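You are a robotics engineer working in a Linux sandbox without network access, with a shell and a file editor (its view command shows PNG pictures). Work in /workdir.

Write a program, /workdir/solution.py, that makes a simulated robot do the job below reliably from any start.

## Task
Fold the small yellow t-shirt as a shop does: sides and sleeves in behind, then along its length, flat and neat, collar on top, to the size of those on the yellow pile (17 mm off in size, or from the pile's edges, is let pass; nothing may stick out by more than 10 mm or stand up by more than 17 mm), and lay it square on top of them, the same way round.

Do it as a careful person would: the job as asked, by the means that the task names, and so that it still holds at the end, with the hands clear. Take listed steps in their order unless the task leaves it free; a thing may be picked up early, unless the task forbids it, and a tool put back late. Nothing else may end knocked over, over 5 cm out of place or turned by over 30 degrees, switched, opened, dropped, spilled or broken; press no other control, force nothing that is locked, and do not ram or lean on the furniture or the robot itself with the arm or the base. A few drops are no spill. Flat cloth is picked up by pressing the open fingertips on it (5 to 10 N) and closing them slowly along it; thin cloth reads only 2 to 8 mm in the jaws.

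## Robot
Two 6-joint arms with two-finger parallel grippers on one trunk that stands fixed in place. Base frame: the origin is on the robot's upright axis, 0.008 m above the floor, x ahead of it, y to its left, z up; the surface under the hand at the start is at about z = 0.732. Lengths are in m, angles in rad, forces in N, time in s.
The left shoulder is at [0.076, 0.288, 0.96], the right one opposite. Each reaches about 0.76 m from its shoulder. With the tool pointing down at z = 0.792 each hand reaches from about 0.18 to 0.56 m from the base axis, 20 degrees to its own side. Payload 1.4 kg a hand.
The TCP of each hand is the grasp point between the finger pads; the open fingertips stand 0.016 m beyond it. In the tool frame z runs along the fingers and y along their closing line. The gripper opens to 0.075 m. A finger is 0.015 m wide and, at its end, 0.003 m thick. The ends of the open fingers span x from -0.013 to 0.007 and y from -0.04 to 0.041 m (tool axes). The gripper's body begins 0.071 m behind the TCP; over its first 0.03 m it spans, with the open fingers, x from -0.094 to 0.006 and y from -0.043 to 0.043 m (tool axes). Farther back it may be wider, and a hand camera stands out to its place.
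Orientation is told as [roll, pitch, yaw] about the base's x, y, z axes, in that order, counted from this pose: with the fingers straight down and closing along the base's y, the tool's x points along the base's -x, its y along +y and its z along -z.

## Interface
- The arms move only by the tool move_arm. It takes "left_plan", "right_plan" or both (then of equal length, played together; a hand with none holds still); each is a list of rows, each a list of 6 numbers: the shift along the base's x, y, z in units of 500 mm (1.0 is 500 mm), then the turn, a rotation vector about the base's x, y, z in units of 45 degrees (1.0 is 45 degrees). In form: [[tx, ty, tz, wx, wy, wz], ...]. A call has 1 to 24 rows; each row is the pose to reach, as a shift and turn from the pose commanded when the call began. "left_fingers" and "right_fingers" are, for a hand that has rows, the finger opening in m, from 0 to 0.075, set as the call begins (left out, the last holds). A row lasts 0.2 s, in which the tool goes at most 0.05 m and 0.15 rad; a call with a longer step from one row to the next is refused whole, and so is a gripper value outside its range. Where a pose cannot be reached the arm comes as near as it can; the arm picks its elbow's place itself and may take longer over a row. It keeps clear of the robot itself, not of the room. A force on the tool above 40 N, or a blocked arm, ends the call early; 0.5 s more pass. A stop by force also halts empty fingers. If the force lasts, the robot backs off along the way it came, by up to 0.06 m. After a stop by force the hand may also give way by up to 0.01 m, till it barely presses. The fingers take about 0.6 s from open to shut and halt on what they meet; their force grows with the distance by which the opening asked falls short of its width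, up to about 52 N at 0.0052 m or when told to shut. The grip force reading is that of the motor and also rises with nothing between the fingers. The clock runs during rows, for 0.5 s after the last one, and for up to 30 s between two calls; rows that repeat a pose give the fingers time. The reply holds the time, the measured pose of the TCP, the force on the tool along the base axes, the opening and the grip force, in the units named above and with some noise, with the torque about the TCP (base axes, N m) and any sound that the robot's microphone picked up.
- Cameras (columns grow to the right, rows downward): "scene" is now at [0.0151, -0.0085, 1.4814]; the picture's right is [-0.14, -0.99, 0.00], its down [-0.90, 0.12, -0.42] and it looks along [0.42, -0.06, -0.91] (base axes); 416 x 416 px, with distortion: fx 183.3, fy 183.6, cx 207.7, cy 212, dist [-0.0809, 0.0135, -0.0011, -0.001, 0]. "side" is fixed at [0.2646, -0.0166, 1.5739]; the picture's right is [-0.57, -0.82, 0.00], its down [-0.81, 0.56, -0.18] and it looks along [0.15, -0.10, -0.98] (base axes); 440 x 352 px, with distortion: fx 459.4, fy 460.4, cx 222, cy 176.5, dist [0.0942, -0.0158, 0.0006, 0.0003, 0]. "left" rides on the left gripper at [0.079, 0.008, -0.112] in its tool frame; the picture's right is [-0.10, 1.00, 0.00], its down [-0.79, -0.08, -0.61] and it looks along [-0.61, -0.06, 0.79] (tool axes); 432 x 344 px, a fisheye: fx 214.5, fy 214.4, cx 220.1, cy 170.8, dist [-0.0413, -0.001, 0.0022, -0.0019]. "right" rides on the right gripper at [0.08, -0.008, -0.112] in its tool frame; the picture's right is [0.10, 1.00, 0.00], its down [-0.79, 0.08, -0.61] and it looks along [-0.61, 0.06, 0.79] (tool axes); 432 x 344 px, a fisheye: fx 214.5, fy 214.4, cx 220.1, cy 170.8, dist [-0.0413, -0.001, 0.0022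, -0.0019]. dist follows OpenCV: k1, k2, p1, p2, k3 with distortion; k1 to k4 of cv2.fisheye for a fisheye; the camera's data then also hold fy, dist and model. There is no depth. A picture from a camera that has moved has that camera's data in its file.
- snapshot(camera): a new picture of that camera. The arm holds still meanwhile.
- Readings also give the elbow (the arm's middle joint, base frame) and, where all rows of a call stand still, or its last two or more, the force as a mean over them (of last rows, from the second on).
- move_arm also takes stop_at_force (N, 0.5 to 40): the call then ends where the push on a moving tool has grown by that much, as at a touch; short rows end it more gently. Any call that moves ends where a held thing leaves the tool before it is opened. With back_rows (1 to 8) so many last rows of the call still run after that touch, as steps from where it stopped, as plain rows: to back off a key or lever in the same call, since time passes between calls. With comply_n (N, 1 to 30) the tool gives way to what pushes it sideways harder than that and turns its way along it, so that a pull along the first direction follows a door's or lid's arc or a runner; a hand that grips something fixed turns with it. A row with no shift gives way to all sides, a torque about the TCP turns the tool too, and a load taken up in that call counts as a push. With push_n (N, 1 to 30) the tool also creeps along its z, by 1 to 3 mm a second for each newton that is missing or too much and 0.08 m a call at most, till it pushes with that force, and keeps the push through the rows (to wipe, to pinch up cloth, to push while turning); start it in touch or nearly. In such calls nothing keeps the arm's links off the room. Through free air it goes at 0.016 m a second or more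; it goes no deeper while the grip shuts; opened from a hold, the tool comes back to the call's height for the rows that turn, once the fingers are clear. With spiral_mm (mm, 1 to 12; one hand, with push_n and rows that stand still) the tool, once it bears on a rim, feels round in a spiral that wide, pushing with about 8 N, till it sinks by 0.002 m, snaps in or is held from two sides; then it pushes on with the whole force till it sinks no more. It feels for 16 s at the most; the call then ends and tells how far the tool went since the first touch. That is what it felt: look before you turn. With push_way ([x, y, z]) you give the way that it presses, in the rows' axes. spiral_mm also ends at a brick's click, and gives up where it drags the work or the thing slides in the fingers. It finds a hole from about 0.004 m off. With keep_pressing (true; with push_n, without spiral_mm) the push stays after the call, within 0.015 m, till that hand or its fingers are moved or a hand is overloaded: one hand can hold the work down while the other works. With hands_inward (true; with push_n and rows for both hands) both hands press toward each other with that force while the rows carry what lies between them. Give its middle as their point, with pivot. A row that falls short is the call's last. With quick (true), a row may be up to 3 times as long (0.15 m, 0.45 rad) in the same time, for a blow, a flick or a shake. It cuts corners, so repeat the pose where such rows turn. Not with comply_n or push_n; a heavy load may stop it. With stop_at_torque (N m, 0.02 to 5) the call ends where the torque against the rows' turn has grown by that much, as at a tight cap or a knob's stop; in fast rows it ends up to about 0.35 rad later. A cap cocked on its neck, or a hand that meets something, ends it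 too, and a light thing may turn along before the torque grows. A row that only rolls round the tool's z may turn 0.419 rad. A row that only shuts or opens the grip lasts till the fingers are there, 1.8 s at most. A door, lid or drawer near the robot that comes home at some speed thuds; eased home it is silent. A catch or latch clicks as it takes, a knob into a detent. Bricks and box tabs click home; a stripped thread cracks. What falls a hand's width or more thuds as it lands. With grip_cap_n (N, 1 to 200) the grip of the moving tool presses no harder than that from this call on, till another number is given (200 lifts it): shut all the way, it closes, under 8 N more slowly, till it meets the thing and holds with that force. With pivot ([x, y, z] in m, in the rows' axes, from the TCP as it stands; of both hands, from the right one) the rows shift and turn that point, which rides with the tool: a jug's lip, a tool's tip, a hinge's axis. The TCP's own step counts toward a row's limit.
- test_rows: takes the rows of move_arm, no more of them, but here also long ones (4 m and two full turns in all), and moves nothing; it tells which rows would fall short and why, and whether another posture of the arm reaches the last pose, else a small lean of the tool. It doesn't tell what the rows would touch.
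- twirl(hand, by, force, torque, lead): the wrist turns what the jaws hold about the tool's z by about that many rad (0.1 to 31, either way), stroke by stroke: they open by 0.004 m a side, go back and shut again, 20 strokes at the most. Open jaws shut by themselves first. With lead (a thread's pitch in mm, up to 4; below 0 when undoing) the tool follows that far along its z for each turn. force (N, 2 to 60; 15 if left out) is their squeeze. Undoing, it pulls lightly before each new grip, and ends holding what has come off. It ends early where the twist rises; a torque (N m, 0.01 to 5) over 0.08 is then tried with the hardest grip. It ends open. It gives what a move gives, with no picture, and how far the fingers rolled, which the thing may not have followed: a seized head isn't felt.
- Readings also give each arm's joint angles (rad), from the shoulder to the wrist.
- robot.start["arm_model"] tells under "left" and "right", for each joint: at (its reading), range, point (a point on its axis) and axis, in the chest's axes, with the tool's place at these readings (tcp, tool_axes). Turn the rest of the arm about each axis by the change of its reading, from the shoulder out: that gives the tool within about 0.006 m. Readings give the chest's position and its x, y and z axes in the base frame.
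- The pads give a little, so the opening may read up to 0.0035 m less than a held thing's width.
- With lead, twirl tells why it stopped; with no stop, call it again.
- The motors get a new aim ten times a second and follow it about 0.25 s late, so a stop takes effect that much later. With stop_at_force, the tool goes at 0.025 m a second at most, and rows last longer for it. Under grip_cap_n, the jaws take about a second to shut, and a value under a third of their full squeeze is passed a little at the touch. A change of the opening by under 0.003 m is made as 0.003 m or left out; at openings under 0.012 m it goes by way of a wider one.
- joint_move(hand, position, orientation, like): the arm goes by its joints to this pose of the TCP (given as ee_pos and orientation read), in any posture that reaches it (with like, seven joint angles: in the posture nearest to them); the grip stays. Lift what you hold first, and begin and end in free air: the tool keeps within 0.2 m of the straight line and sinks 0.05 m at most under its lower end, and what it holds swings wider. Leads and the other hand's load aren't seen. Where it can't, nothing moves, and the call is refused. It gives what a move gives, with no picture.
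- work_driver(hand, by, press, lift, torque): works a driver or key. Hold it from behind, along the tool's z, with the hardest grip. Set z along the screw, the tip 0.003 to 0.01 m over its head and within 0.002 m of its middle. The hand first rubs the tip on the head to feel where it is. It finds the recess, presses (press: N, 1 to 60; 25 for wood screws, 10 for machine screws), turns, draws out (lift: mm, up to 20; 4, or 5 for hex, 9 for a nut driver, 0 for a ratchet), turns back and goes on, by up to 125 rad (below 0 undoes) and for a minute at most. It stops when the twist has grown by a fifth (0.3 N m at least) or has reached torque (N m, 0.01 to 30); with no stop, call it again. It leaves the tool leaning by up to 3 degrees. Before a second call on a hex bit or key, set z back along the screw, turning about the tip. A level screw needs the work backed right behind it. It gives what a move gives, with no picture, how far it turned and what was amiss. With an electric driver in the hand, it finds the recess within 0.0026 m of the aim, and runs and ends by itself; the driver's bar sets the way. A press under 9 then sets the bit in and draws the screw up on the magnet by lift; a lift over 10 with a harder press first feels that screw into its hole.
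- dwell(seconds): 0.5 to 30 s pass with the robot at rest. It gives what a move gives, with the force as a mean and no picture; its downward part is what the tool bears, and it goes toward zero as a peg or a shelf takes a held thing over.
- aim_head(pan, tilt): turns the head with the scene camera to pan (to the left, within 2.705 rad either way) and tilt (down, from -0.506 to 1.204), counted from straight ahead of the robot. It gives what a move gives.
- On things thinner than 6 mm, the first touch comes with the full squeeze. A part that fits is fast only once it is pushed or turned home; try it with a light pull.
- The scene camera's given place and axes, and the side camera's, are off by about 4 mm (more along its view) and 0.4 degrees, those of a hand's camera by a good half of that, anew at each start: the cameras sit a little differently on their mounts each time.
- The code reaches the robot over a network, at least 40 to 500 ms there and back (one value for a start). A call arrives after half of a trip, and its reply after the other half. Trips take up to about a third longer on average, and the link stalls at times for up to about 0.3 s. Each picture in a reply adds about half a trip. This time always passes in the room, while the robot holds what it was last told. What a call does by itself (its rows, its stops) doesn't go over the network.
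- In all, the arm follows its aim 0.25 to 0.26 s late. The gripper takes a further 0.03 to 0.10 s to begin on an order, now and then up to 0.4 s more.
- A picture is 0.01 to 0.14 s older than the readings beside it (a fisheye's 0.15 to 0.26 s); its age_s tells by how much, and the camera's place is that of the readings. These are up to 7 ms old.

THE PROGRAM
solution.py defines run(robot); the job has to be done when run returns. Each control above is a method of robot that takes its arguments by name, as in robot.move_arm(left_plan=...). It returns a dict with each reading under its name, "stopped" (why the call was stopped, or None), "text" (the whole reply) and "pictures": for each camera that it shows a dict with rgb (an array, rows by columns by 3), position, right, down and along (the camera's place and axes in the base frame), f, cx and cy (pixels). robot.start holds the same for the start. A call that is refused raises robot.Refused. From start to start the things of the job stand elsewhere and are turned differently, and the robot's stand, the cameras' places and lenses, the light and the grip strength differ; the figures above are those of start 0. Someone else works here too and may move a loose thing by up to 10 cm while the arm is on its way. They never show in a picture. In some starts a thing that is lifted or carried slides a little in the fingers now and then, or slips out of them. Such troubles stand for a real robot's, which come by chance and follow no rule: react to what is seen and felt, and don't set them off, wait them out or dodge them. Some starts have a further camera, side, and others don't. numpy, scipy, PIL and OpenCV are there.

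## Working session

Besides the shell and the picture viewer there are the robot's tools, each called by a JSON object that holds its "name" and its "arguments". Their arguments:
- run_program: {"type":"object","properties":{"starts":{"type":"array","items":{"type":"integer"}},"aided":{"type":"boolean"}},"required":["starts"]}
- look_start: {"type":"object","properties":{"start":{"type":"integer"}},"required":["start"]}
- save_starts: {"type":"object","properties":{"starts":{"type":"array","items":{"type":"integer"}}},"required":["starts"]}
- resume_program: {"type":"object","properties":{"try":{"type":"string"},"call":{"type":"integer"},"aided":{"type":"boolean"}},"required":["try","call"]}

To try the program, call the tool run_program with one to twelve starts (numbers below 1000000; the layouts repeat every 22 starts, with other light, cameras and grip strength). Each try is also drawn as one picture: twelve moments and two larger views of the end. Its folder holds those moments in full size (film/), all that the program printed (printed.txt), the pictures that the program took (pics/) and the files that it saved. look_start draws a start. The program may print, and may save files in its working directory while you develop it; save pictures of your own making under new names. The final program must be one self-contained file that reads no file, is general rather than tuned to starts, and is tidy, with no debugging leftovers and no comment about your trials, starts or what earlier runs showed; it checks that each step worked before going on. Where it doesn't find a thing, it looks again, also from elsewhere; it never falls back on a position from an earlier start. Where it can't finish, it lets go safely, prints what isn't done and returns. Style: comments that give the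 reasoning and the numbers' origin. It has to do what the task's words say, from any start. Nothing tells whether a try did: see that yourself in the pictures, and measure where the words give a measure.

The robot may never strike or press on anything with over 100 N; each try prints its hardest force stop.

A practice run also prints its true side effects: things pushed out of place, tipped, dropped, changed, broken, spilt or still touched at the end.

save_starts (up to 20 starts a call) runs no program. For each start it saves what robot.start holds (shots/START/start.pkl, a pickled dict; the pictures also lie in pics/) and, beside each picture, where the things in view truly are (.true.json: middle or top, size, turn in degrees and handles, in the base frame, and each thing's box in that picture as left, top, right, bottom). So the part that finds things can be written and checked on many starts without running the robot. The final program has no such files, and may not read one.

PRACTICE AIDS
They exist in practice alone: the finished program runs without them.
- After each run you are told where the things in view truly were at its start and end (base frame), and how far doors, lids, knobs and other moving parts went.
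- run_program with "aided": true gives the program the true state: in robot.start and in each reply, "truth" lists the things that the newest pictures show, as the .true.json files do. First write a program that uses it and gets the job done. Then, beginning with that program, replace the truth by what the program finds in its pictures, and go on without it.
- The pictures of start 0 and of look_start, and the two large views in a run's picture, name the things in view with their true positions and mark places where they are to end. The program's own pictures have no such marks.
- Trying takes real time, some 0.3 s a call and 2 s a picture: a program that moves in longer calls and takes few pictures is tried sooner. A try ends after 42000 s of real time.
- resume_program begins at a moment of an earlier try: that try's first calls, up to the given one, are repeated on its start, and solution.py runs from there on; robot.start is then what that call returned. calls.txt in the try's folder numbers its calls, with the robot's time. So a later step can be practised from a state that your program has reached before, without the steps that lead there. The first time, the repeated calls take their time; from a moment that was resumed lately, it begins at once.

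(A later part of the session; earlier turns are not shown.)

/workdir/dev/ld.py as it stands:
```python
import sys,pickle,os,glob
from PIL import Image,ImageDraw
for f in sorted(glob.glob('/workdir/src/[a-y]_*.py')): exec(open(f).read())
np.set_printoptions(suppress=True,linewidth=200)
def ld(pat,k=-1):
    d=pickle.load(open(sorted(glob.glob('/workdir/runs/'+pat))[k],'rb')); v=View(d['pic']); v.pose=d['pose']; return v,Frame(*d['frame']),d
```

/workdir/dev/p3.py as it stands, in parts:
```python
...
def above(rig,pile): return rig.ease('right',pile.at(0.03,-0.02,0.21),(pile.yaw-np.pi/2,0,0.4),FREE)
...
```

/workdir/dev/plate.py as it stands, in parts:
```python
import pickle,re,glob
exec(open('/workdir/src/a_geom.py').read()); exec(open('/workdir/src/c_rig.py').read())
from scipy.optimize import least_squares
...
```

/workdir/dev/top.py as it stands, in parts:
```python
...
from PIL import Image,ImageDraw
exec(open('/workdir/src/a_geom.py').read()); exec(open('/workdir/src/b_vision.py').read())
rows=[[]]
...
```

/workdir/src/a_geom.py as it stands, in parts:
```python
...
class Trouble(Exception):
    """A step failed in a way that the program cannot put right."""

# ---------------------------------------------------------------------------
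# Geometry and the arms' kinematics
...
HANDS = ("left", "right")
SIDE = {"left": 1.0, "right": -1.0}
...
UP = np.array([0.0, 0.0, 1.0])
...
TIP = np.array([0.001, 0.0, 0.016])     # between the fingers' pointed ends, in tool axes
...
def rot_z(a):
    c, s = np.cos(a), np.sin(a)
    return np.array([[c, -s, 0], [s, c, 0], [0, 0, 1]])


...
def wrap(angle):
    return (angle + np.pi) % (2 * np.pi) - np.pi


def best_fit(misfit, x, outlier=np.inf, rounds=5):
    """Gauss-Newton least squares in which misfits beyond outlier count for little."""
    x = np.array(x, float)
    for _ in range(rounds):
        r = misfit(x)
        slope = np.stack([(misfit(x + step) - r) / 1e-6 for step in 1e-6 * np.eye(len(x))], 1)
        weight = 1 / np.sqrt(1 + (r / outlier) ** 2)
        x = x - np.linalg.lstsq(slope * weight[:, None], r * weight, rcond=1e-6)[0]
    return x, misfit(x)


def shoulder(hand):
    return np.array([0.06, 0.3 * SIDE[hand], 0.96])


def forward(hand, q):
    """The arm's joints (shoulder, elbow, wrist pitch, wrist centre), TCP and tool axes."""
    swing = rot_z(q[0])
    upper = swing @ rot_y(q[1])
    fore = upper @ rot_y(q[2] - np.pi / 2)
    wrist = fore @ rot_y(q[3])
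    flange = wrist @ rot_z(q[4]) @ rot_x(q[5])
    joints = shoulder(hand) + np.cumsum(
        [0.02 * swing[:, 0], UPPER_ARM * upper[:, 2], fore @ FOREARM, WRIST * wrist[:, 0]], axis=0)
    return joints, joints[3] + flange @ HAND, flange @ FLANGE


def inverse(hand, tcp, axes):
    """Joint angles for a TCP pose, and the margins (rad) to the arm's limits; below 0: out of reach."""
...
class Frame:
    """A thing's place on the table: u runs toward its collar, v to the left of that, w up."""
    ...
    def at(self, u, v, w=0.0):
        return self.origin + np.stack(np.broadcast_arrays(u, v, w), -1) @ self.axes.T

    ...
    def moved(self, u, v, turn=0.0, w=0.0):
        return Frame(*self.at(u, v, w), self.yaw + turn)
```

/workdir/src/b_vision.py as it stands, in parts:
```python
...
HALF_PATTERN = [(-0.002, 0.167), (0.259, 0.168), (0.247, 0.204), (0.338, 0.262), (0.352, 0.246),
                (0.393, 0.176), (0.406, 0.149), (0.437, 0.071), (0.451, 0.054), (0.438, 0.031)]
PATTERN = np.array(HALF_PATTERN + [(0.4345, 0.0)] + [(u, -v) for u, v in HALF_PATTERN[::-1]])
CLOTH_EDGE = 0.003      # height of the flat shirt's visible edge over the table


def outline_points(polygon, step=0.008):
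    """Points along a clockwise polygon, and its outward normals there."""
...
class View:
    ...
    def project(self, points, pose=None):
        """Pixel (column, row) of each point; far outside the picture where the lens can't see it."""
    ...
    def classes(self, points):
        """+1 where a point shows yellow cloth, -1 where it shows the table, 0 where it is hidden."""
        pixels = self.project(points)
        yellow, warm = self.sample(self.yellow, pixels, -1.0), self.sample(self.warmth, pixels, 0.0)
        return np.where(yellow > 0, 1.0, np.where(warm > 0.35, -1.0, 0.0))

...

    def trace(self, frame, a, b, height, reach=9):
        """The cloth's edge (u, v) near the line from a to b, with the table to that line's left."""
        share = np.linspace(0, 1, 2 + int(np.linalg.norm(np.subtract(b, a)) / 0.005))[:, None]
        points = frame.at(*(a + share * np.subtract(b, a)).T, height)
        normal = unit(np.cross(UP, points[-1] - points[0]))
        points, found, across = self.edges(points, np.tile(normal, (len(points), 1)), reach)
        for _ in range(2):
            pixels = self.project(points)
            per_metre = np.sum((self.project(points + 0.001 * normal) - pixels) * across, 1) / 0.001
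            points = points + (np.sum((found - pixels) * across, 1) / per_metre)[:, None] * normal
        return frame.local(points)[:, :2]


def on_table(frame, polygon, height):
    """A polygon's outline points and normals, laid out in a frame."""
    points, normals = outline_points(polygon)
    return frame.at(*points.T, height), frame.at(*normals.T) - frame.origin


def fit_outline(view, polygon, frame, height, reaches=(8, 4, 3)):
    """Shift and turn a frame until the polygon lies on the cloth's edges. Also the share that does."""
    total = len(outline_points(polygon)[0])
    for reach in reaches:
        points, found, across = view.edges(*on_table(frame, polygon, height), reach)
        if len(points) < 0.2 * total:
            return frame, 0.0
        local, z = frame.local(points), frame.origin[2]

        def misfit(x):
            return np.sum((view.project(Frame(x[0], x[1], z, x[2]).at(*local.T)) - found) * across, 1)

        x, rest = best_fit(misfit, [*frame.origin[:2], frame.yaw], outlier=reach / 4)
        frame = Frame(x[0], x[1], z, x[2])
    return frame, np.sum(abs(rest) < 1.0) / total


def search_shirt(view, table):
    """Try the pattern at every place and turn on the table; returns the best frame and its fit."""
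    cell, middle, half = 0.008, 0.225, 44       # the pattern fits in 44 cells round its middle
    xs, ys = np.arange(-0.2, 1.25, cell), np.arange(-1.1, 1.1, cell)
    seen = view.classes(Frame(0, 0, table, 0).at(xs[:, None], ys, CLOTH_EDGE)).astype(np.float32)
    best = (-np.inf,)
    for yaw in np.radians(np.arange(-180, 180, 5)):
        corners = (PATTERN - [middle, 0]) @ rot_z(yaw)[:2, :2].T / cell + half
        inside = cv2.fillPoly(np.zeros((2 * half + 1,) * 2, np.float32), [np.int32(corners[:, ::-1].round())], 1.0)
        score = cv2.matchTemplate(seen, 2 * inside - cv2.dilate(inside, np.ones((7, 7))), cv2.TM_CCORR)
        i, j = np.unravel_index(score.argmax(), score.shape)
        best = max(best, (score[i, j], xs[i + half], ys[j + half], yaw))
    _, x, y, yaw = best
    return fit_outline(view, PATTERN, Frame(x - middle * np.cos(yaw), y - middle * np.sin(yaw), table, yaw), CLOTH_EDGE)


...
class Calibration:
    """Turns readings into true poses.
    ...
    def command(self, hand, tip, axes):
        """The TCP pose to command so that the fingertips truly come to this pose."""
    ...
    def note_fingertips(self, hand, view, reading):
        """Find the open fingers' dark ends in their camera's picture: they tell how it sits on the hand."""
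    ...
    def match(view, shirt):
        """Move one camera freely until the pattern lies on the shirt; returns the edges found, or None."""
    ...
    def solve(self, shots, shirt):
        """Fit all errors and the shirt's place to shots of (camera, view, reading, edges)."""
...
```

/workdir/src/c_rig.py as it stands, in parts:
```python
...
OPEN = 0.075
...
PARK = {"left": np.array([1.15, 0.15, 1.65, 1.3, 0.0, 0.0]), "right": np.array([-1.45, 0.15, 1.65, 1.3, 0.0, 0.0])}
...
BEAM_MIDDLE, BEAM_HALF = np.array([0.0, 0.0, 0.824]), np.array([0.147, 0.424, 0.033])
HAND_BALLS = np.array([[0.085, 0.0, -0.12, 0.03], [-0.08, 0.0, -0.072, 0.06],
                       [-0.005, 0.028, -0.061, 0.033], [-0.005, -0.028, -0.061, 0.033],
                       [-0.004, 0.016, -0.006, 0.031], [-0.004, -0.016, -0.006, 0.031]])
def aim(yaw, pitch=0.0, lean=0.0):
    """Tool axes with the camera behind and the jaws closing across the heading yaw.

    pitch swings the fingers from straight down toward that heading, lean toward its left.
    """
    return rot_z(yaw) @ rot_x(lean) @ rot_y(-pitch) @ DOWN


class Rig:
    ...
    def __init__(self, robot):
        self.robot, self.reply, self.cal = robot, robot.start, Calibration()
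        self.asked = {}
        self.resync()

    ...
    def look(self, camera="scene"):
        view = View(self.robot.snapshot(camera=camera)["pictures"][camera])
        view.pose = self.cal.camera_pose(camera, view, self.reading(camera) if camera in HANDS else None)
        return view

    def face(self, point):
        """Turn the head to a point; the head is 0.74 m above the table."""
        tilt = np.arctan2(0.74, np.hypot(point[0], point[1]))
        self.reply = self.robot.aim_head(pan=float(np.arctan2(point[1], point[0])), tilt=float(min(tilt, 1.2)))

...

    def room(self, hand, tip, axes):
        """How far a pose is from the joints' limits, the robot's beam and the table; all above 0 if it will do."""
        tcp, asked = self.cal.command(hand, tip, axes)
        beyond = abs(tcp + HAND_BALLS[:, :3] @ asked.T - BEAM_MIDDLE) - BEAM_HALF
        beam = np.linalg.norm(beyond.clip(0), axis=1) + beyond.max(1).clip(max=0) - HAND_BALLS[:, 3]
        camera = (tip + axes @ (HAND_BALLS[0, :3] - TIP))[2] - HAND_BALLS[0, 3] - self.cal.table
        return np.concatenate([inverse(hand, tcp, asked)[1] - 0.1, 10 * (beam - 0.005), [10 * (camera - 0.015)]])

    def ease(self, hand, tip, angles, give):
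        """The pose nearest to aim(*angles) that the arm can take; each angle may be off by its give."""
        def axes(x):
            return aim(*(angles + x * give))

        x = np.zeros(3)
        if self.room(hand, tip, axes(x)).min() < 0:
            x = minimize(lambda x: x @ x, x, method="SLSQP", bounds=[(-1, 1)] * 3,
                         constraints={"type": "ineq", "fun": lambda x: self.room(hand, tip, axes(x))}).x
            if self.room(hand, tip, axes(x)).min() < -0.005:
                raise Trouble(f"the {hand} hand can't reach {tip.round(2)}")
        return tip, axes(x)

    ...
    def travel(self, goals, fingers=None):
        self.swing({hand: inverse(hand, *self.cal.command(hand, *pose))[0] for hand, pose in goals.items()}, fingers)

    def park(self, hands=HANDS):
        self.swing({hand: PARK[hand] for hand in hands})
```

```bash
cd /workdir && mkdir -p old && cp -r src old/src_a && python3 - <<'EOF'
s=open('src/b_vision.py').read()
s=s.replace('''PATTERN = np.array(HALF_PATTERN + [(0.4345, 0.0)] + [(u, -v) for u, v in HALF_PATTERN[::-1]])
CLOTH_EDGE = 0.003      # height of the flat shirt's visible edge over the table
''','''NECK = 0.4345           # u of the neck opening's middle
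CLOTH_EDGE = 0.003      # height of the flat shirt's visible edge over the table
# The same for a shirt of the pile, from its middle: fold, side, shoulder, collar.
HALF_FOLDED = [(-0.105, 0.055), (-0.098, 0.081), (-0.06, 0.087), (0.08, 0.0885), (0.088, 0.083),
               (0.094, 0.0625), (0.107, 0.048), (0.098, 0.028)]


def mirrored(half, neck):
    return np.array(half + [(neck, 0.0)] + [(u, -v) for u, v in half[::-1]])


PATTERN, FOLDED = mirrored(HALF_PATTERN, NECK), mirrored(HALF_FOLDED, 0.0955)
STRIP = mirrored([(0.0, 0.09), (0.43, 0.09)] + HALF_PATTERN[-3:], NECK)     # with both sides folded in
''')
s=s.replace('''    def trace(self, frame, a, b, height, reach=9):
        """The cloth's edge (u, v) near the line from a to b, with the table to that line's left."""''','''    def trace(self, frame, a, b, height, reach=0.035):
        """The cloth's edge (u, v) within reach of the line from a to b, with the table to that line's left."""''')
s=s.replace('''        points, found, across = self.edges(points, np.tile(normal, (len(points), 1)), reach)
''','''        pixels = np.median(np.linalg.norm(self.project(points + reach * normal) - self.project(points), axis=1))
        points, found, across = self.edges(points, np.tile(normal, (len(points), 1)), np.clip(round(pixels), 3, 60))
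''')
a=s.index('def search_shirt'); b=s.index('# ------',a)
s=s[:a]+'''def search(view, polygon, guess, height, span=0.15, turn=0.6, cell=0.006):
    """Try a polygon at every place within span of a guess, and every turn within turn; returns the best frame."""
    middle = np.array([(polygon[:, 0].min() + polygon[:, 0].max()) / 2, 0.0])
    half = 5 + int(np.linalg.norm(polygon - middle, axis=1).max() / cell)
    grid = cell * np.arange(-half - int(span / cell), half + int(span / cell) + 1)
    around = Frame(*guess.at(*middle), 0.0)
    seen = view.classes(around.at(grid[:, None], grid, height)).astype(np.float32)
    best = (-np.inf,)
    for yaw in guess.yaw + 0.06 * np.arange(-int(turn / 0.06), int(turn / 0.06) + 1):
        corners = (polygon - middle) @ rot_z(yaw)[:2, :2].T / cell + half
        inside = cv2.fillPoly(np.zeros((2 * half + 1,) * 2, np.float32), [np.int32(corners[:, ::-1].round())], 1.0)
        # Cloth inside the polygon and table in a rim round it both count for it.
        score = cv2.matchTemplate(seen, 2 * inside - cv2.dilate(inside, np.ones((9, 9))), cv2.TM_CCORR)
        i, j = np.unravel_index(score.argmax(), score.shape)
        best = max(best, (score[i, j], grid[i + half], grid[j + half], wrap(yaw)))
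    return around.moved(*best[1:]).moved(-middle[0], 0.0)


def fit_line(along, across):
    """Slope and offset of a straight edge, little swayed by a bulge or a rounded corner."""
    return best_fit(lambda x: np.polyval(x, along) - across, [0.0, np.median(across)], outlier=0.003)[0]


class Piece:
    """The shirt with its sides folded in, as traced in one picture.

    frame lies on its middle line. sides (by hand), near and far hold the (u, v) of its edges in that frame.
    """

    def __init__(self, view, frame, near, far, height):
        for _ in range(2):
            ends = [(near + 0.015, 0.09), (far - 0.035, 0.09)]
            self.sides = {"left": view.trace(frame, *ends, height),
                          "right": view.trace(frame, *np.multiply(ends, [1, -1])[::-1], height)}
            if min(map(len, self.sides.values())) < 8:
                raise Trouble("the shirt's folded sides can't be made out")
            left, right = (fit_line(*self.sides[hand].T) for hand in HANDS)
            slope, offset = (left + right) / 2
            self.frame, frame = frame, frame.moved(0.0, offset, np.arctan(slope))
        self.view, self.widths = view, np.polyval(left - right, [ends[0][0], ends[1][0]])
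        self.near = view.trace(self.frame, (near, -0.07), (near, 0.07), height)
        self.far = view.trace(self.frame, (far - 0.012, 0.08), (far - 0.012, -0.08), height)


def disturbed(before, after, table):
    """Whether cloth has come or gone between two pictures, over more than a blurred edge's width."""
    grid = Frame(0, 0, table, 0).at(np.arange(0.15, 0.85, 0.003)[:, None], np.arange(-0.8, 0.6, 0.003), 0.01)
    changed = np.uint8(before.classes(grid) * after.classes(grid) < 0)
    return cv2.morphologyEx(changed, cv2.MORPH_OPEN, np.ones((4, 4))).sum() > 80


'''+s[b:]
open('src/b_vision.py','w').write(s)

s=open('src/c_rig.py').read()
s=s.replace('''        self.asked = {}
''','''        self.asked, self.pile = {}, None
''')
a=s.index('    def room('); b=s.index('    def ease(')
s=s[:a]+'''    def room(self, hand, tip, axes):
        """How far a pose is from the joints' limits, the beam, the table and the pile; all above 0 if it will do."""
        tcp, asked = self.cal.command(hand, tip, axes)
        beam = box_distance(tcp + HAND_BALLS[:, :3] @ asked.T - BEAM_MIDDLE, BEAM_HALF) - HAND_BALLS[:, 3]
        # Of the hand's bulk only the camera comes low.
        camera = tip + axes @ (HAND_BALLS[0, :3] - TIP)
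        low = camera[2] - self.cal.table
        if self.pile:
            low = min(low, box_distance(self.pile.local(camera) + 0.05 * UP, [0.12, 0.1, 0.05]))
        return np.concatenate([inverse(hand, tcp, asked)[1] - 0.1, 10 * (beam - 0.005),
                               [10 * (low - HAND_BALLS[0, 3] - 0.015)]])

'''+s[b:]
open('src/c_rig.py','w').write(s)
s=open('src/a_geom.py').read()
s=s.replace('''def best_fit(''','''def box_distance(points, half):
    """Distance from a box of these half sizes round the origin; below 0 inside it."""
    beyond = abs(points) - half
    return np.linalg.norm(beyond.clip(0), axis=-1) + beyond.max(-1).clip(max=0)


def best_fit(''')
open('src/a_geom.py','w').write(s)
EOF
cat > src/d_cal.py <<'EOF'


# ---------------------------------------------------------------------------
# Finding the shirt and the pile
# ---------------------------------------------------------------------------

# Where the head looks for things, in this order: ahead, then to both sides.
GLANCES = [(0.45, 0.0), (0.4, -0.3), (0.4, 0.3), (0.2, -0.5), (0.2, 0.5)]
# Swing from the shirt's bearing, reach, height, pitch, lean and roll: spread over the poses of the work.
CALIBRATION_POSES = [(0.2, 0.40, 0.20, 0.15, 0.0, 0.0), (0.4, 0.52, 0.11, 0.45, 0.1, 0.6),
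                     (0.3, 0.33, 0.11, 0.1, -0.3, 1.1), (0.0, 0.42, 0.10, 0.1, 0.2, 0.2),
                     (0.0, 0.58, 0.12, 0.55, 0.1, -0.4), (-0.45, 0.47, 0.11, 0.1, 0.1, -1.1),
                     (-0.3, 0.30, 0.11, 0.45, 0.2, -1.0), (0.1, 0.26, 0.15, 0.4, -0.1, 0.0)]
# How far yaw, pitch and lean may be off: at a pinch the two fingertips must stay level.
LEVEL, LOOSE, FREE = np.array([0.4, 0.6, 0.05]), np.array([0.6, 0.6, 0.5]), np.array([0.5, 0.8, 1.3])


def first_plan(planner, options):
    """The plan for the first option that the arms can carry out."""
    trouble = Trouble("there is no room to work in")
    for option in options:
        try:
            return planner(option)
        except Trouble as why:
            trouble = why
    raise trouble


def find_flat_shirt(rig):
    for glance in GLANCES:
        rig.face(glance)
        view = rig.look()
        guess = search(view, PATTERN, Frame(0.2, 0.0, rig.cal.table, 0.0), CLOTH_EDGE, 0.7, np.pi, 0.008)
        shirt, share = fit_outline(view, PATTERN, guess, CLOTH_EDGE)
        if share > 0.5:
            return shirt, view
    raise Trouble("no flat yellow shirt was found")


def calibrate(rig):
    """Find the flat shirt and use it to calibrate the cameras and arms. Returns its frame."""
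    def shoot(camera):
        view = rig.look(camera)
        reading = rig.reading(camera) if camera in HANDS else None
        edges = cal.match(view, shirt)
        if edges is not None:
            shots.append((camera, view, reading, edges))
            if reading:
                cal.note_fingertips(camera, view, reading)
        return view

    for _ in range(3):
        cal = rig.cal = Calibration()
        shirt = find_flat_shirt(rig)[0]
        middle, shots = shirt.at(0.23, 0.0), []
        for aside in (-0.45, 0.25, -0.1):
            rig.face(middle + [0.0, aside, 0.0])
            before = shoot("scene")
        for hand in HANDS:
            side = SIDE[hand]
            for k, (swing, reach, height, pitch, lean, roll) in enumerate(CALIBRATION_POSES):
                arm = Frame(*shoulder(hand)[:2], cal.table, bearing(hand, middle) + side * swing)
                axes = aim(arm.yaw, pitch, side * lean) @ rot_z(side * roll)
                # A pose too close to the beam is taken farther out, or not at all.
                tips = [tip for tip in arm.at(reach + np.array([0.0, 0.04, 0.08]), 0.0, height)
                        if rig.room(hand, tip, axes).min() > -0.05]
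                if tips:
                    rig.travel({hand: (tips[0], axes)})
                    shoot(hand)
                if k == 0:      # the first pose is high; the low ones need the arm's worst error known
                    shirt = cal.solve(shots, shirt)[0]
            rig.park([hand])
        shirt, misfit = cal.solve(shots, shirt)
        cameras = [shot[0] for shot in shots]
        if misfit < 1.0 and min(map(cameras.count, HANDS)) >= 4 and not disturbed(before, rig.look(), cal.table):
            return shirt
    raise Trouble("the cameras and arms could not be calibrated")


def look_from_above(rig, thing):
    """A hand camera's picture from straight over a folded shirt, which shows its outline and not its sides."""
    def plan(option):
        hand, heading = option
        # So placed, the camera is 0.32 m over the middle and the fingers are at the picture's rim.
        spot = Frame(*thing.origin, bearing(hand, thing.origin))
        return {hand: rig.ease(hand, spot.at(0.04, 0.04 * heading, 0.21),
                               (spot.yaw + heading * np.pi / 2, 0.0, -0.35 * heading), FREE)}

    hands = by_nearness(thing.origin)
    goal = first_plan(plan, [(hand, heading * SIDE[hand]) for hand in hands for heading in (1, -1)])
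    rig.travel(goal, fingers=OPEN)
    return rig.look(*goal)


def fit_pile(view, guess):
    """The top shirt's frame and the share of its outline seen. Its size in the picture tells its height."""
    fits = [fit_outline(view, FOLDED, search(view, FOLDED, guess.moved(0, 0, turn), 0.0, 0.12, 0.8, 0.004), 0.0,
                        (16, 8, 4), height_known=False) for turn in np.arange(4) * np.pi / 2]
    return max(fits, key=lambda fit: fit[1])


def find_pile(rig):
    """Find the pile with the head, near where it was if that is known, and measure it from above."""
    tries = [(rig.pile.origin, 0.12)] if rig.pile else []
    for spot, span in tries + [(glance, 0.4) for glance in GLANCES[1:]]:
        rig.face(spot)
        # From the head the pile's top and sides are one patch, which is centred at about half its height.
        guess = search(rig.look(), FOLDED, Frame(*spot[:2], rig.cal.table, 0.0), 0.02, span, np.pi / 2, 0.008)
        guess = guess.moved(0, 0, w=0.04)
        try:
            pile, share = fit_pile(look_from_above(rig, guess), guess)
        except Trouble:
            continue
        finally:
            rig.park()
        if share > 0.5 and 0.015 < pile.origin[2] - rig.cal.table < 0.1:
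            rig.pile = pile
            return
    raise Trouble("the yellow pile was not found")
EOF
python3 - <<'EOF'
s=open('/workdir/src/b_vision.py').read()
a=s.index('def fit_outline'); b=s.index('def search(')
s=s[:a]+'''def fit_outline(view, polygon, frame, height, reaches=(8, 4, 3), height_known=True):
    """Shift and turn a frame until the polygon lies on the cloth's edges. Also the share that does."""
    total = len(outline_points(polygon)[0])
    for reach in reaches:
        points, found, across = view.edges(*on_table(frame, polygon, height), reach)
        if len(points) < 0.2 * total:
            return frame, 0.0
        local = frame.local(points)

        def misfit(x):
            return np.sum((view.project(frame.moved(*x).at(*local.T)) - found) * across, 1)

        x, rest = best_fit(misfit, np.zeros(3 if height_known else 4), outlier=reach / 4)
        frame = frame.moved(*x)
    return frame, np.sum(abs(rest) < reach / 3) / total


'''+s[b:]
open('/workdir/src/b_vision.py','w').write(s)
s=open('/workdir/src/a_geom.py').read()
s=s.replace('''def forward(''','''def bearing(hand, point):
    x, y, _ = point - shoulder(hand)
    return np.arctan2(y, x)


def by_nearness(point):
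    return HANDS if point[1] > 0 else HANDS[::-1]


def forward(''')
open('/workdir/src/a_geom.py','w').write(s)
s=open('/workdir/src/c_rig.py').read()
s=s.replace('''    def park(self, hands=HANDS):
        self.swing({hand: PARK[hand] for hand in hands})''','''    def park(self, hands=HANDS):
        away = [hand for hand in hands if np.linalg.norm(self.asked[hand][0] - forward(hand, PARK[hand])[1]) > 0.02]
        if away:
            self.swing({hand: PARK[hand] for hand in away})''')
open('/workdir/src/c_rig.py','w').write(s)
EOF
cat > dev/t1.py <<'EOF'
exec(open('/workdir/dev/ld.py').read())
import time
for s in (0,4,9,11,12,13,15):
    v,F,d=ld(f'019_start{s}/v01_scene_pile.pkl'); h,P,_=ld(f'019_start{s}/v02_right_pile.pkl'); P=P.moved(0.22,0); t=time.time()
    g=search(v,FOLDED,Frame(0.4,-0.3,F.origin[2],0),0.02,0.4,np.pi/2,0.008).moved(0,0,w=0.04)
    fits=[fit_outline(h,FOLDED,search(h,FOLDED,g.moved(0,0,turn),0.0,0.12,0.8,0.004),0.0,(16,8,4),height_known=False) for turn in np.arange(4)*np.pi/2]
    p,sh=max(fits,key=lambda f:f[1])
    print(s,(P.local(g.origin)*1e3).round(),(P.local(p.origin)*1e3).round(1),round(np.degrees(wrap(p.yaw-P.yaw)),1),np.round([f[1] for f in fits],2),round(p.origin[2]-F.origin[2],3),round(time.time()-t,1))
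EOF
python3 dev/t1.py
```

```text
0 [ 2. -1. -5.] [0.2 2.3 0.3] 0.3 [0.98 0.43 0.67 0.54] 0.046 0.1
4 [ 5. -4. -6.] [ 0.2  1.3 -1.1] 0.1 [0.98 0.17 0.69 0.49] 0.045 0.1
9 [ 3. -1. -6.] [ 0.7  2.9 -0.1] -0.2 [0.96 0.19 0.7  0.49] 0.046 0.1
11 [ 9. -9. -6.] [-0.8  2.9 -0.4] 0.1 [0.96 0.2  0.68 0.48] 0.046 0.1
12 [-1. -4. -5.] [-0.6  1.6  1.4] -0.2 [0.98 0.14 0.69 0.25] 0.046 0.1
13 [ 7. -6. -6.] [-0.6  5.1 -1.7] -0.4 [0.96 0.2  0.68 0.43] 0.044 0.1
15 [ 8. -5. -6.] [-1.   2.5 -0.4] -0.2 [0.95 0.21 0.67 0.41] 0.046 0.1
```

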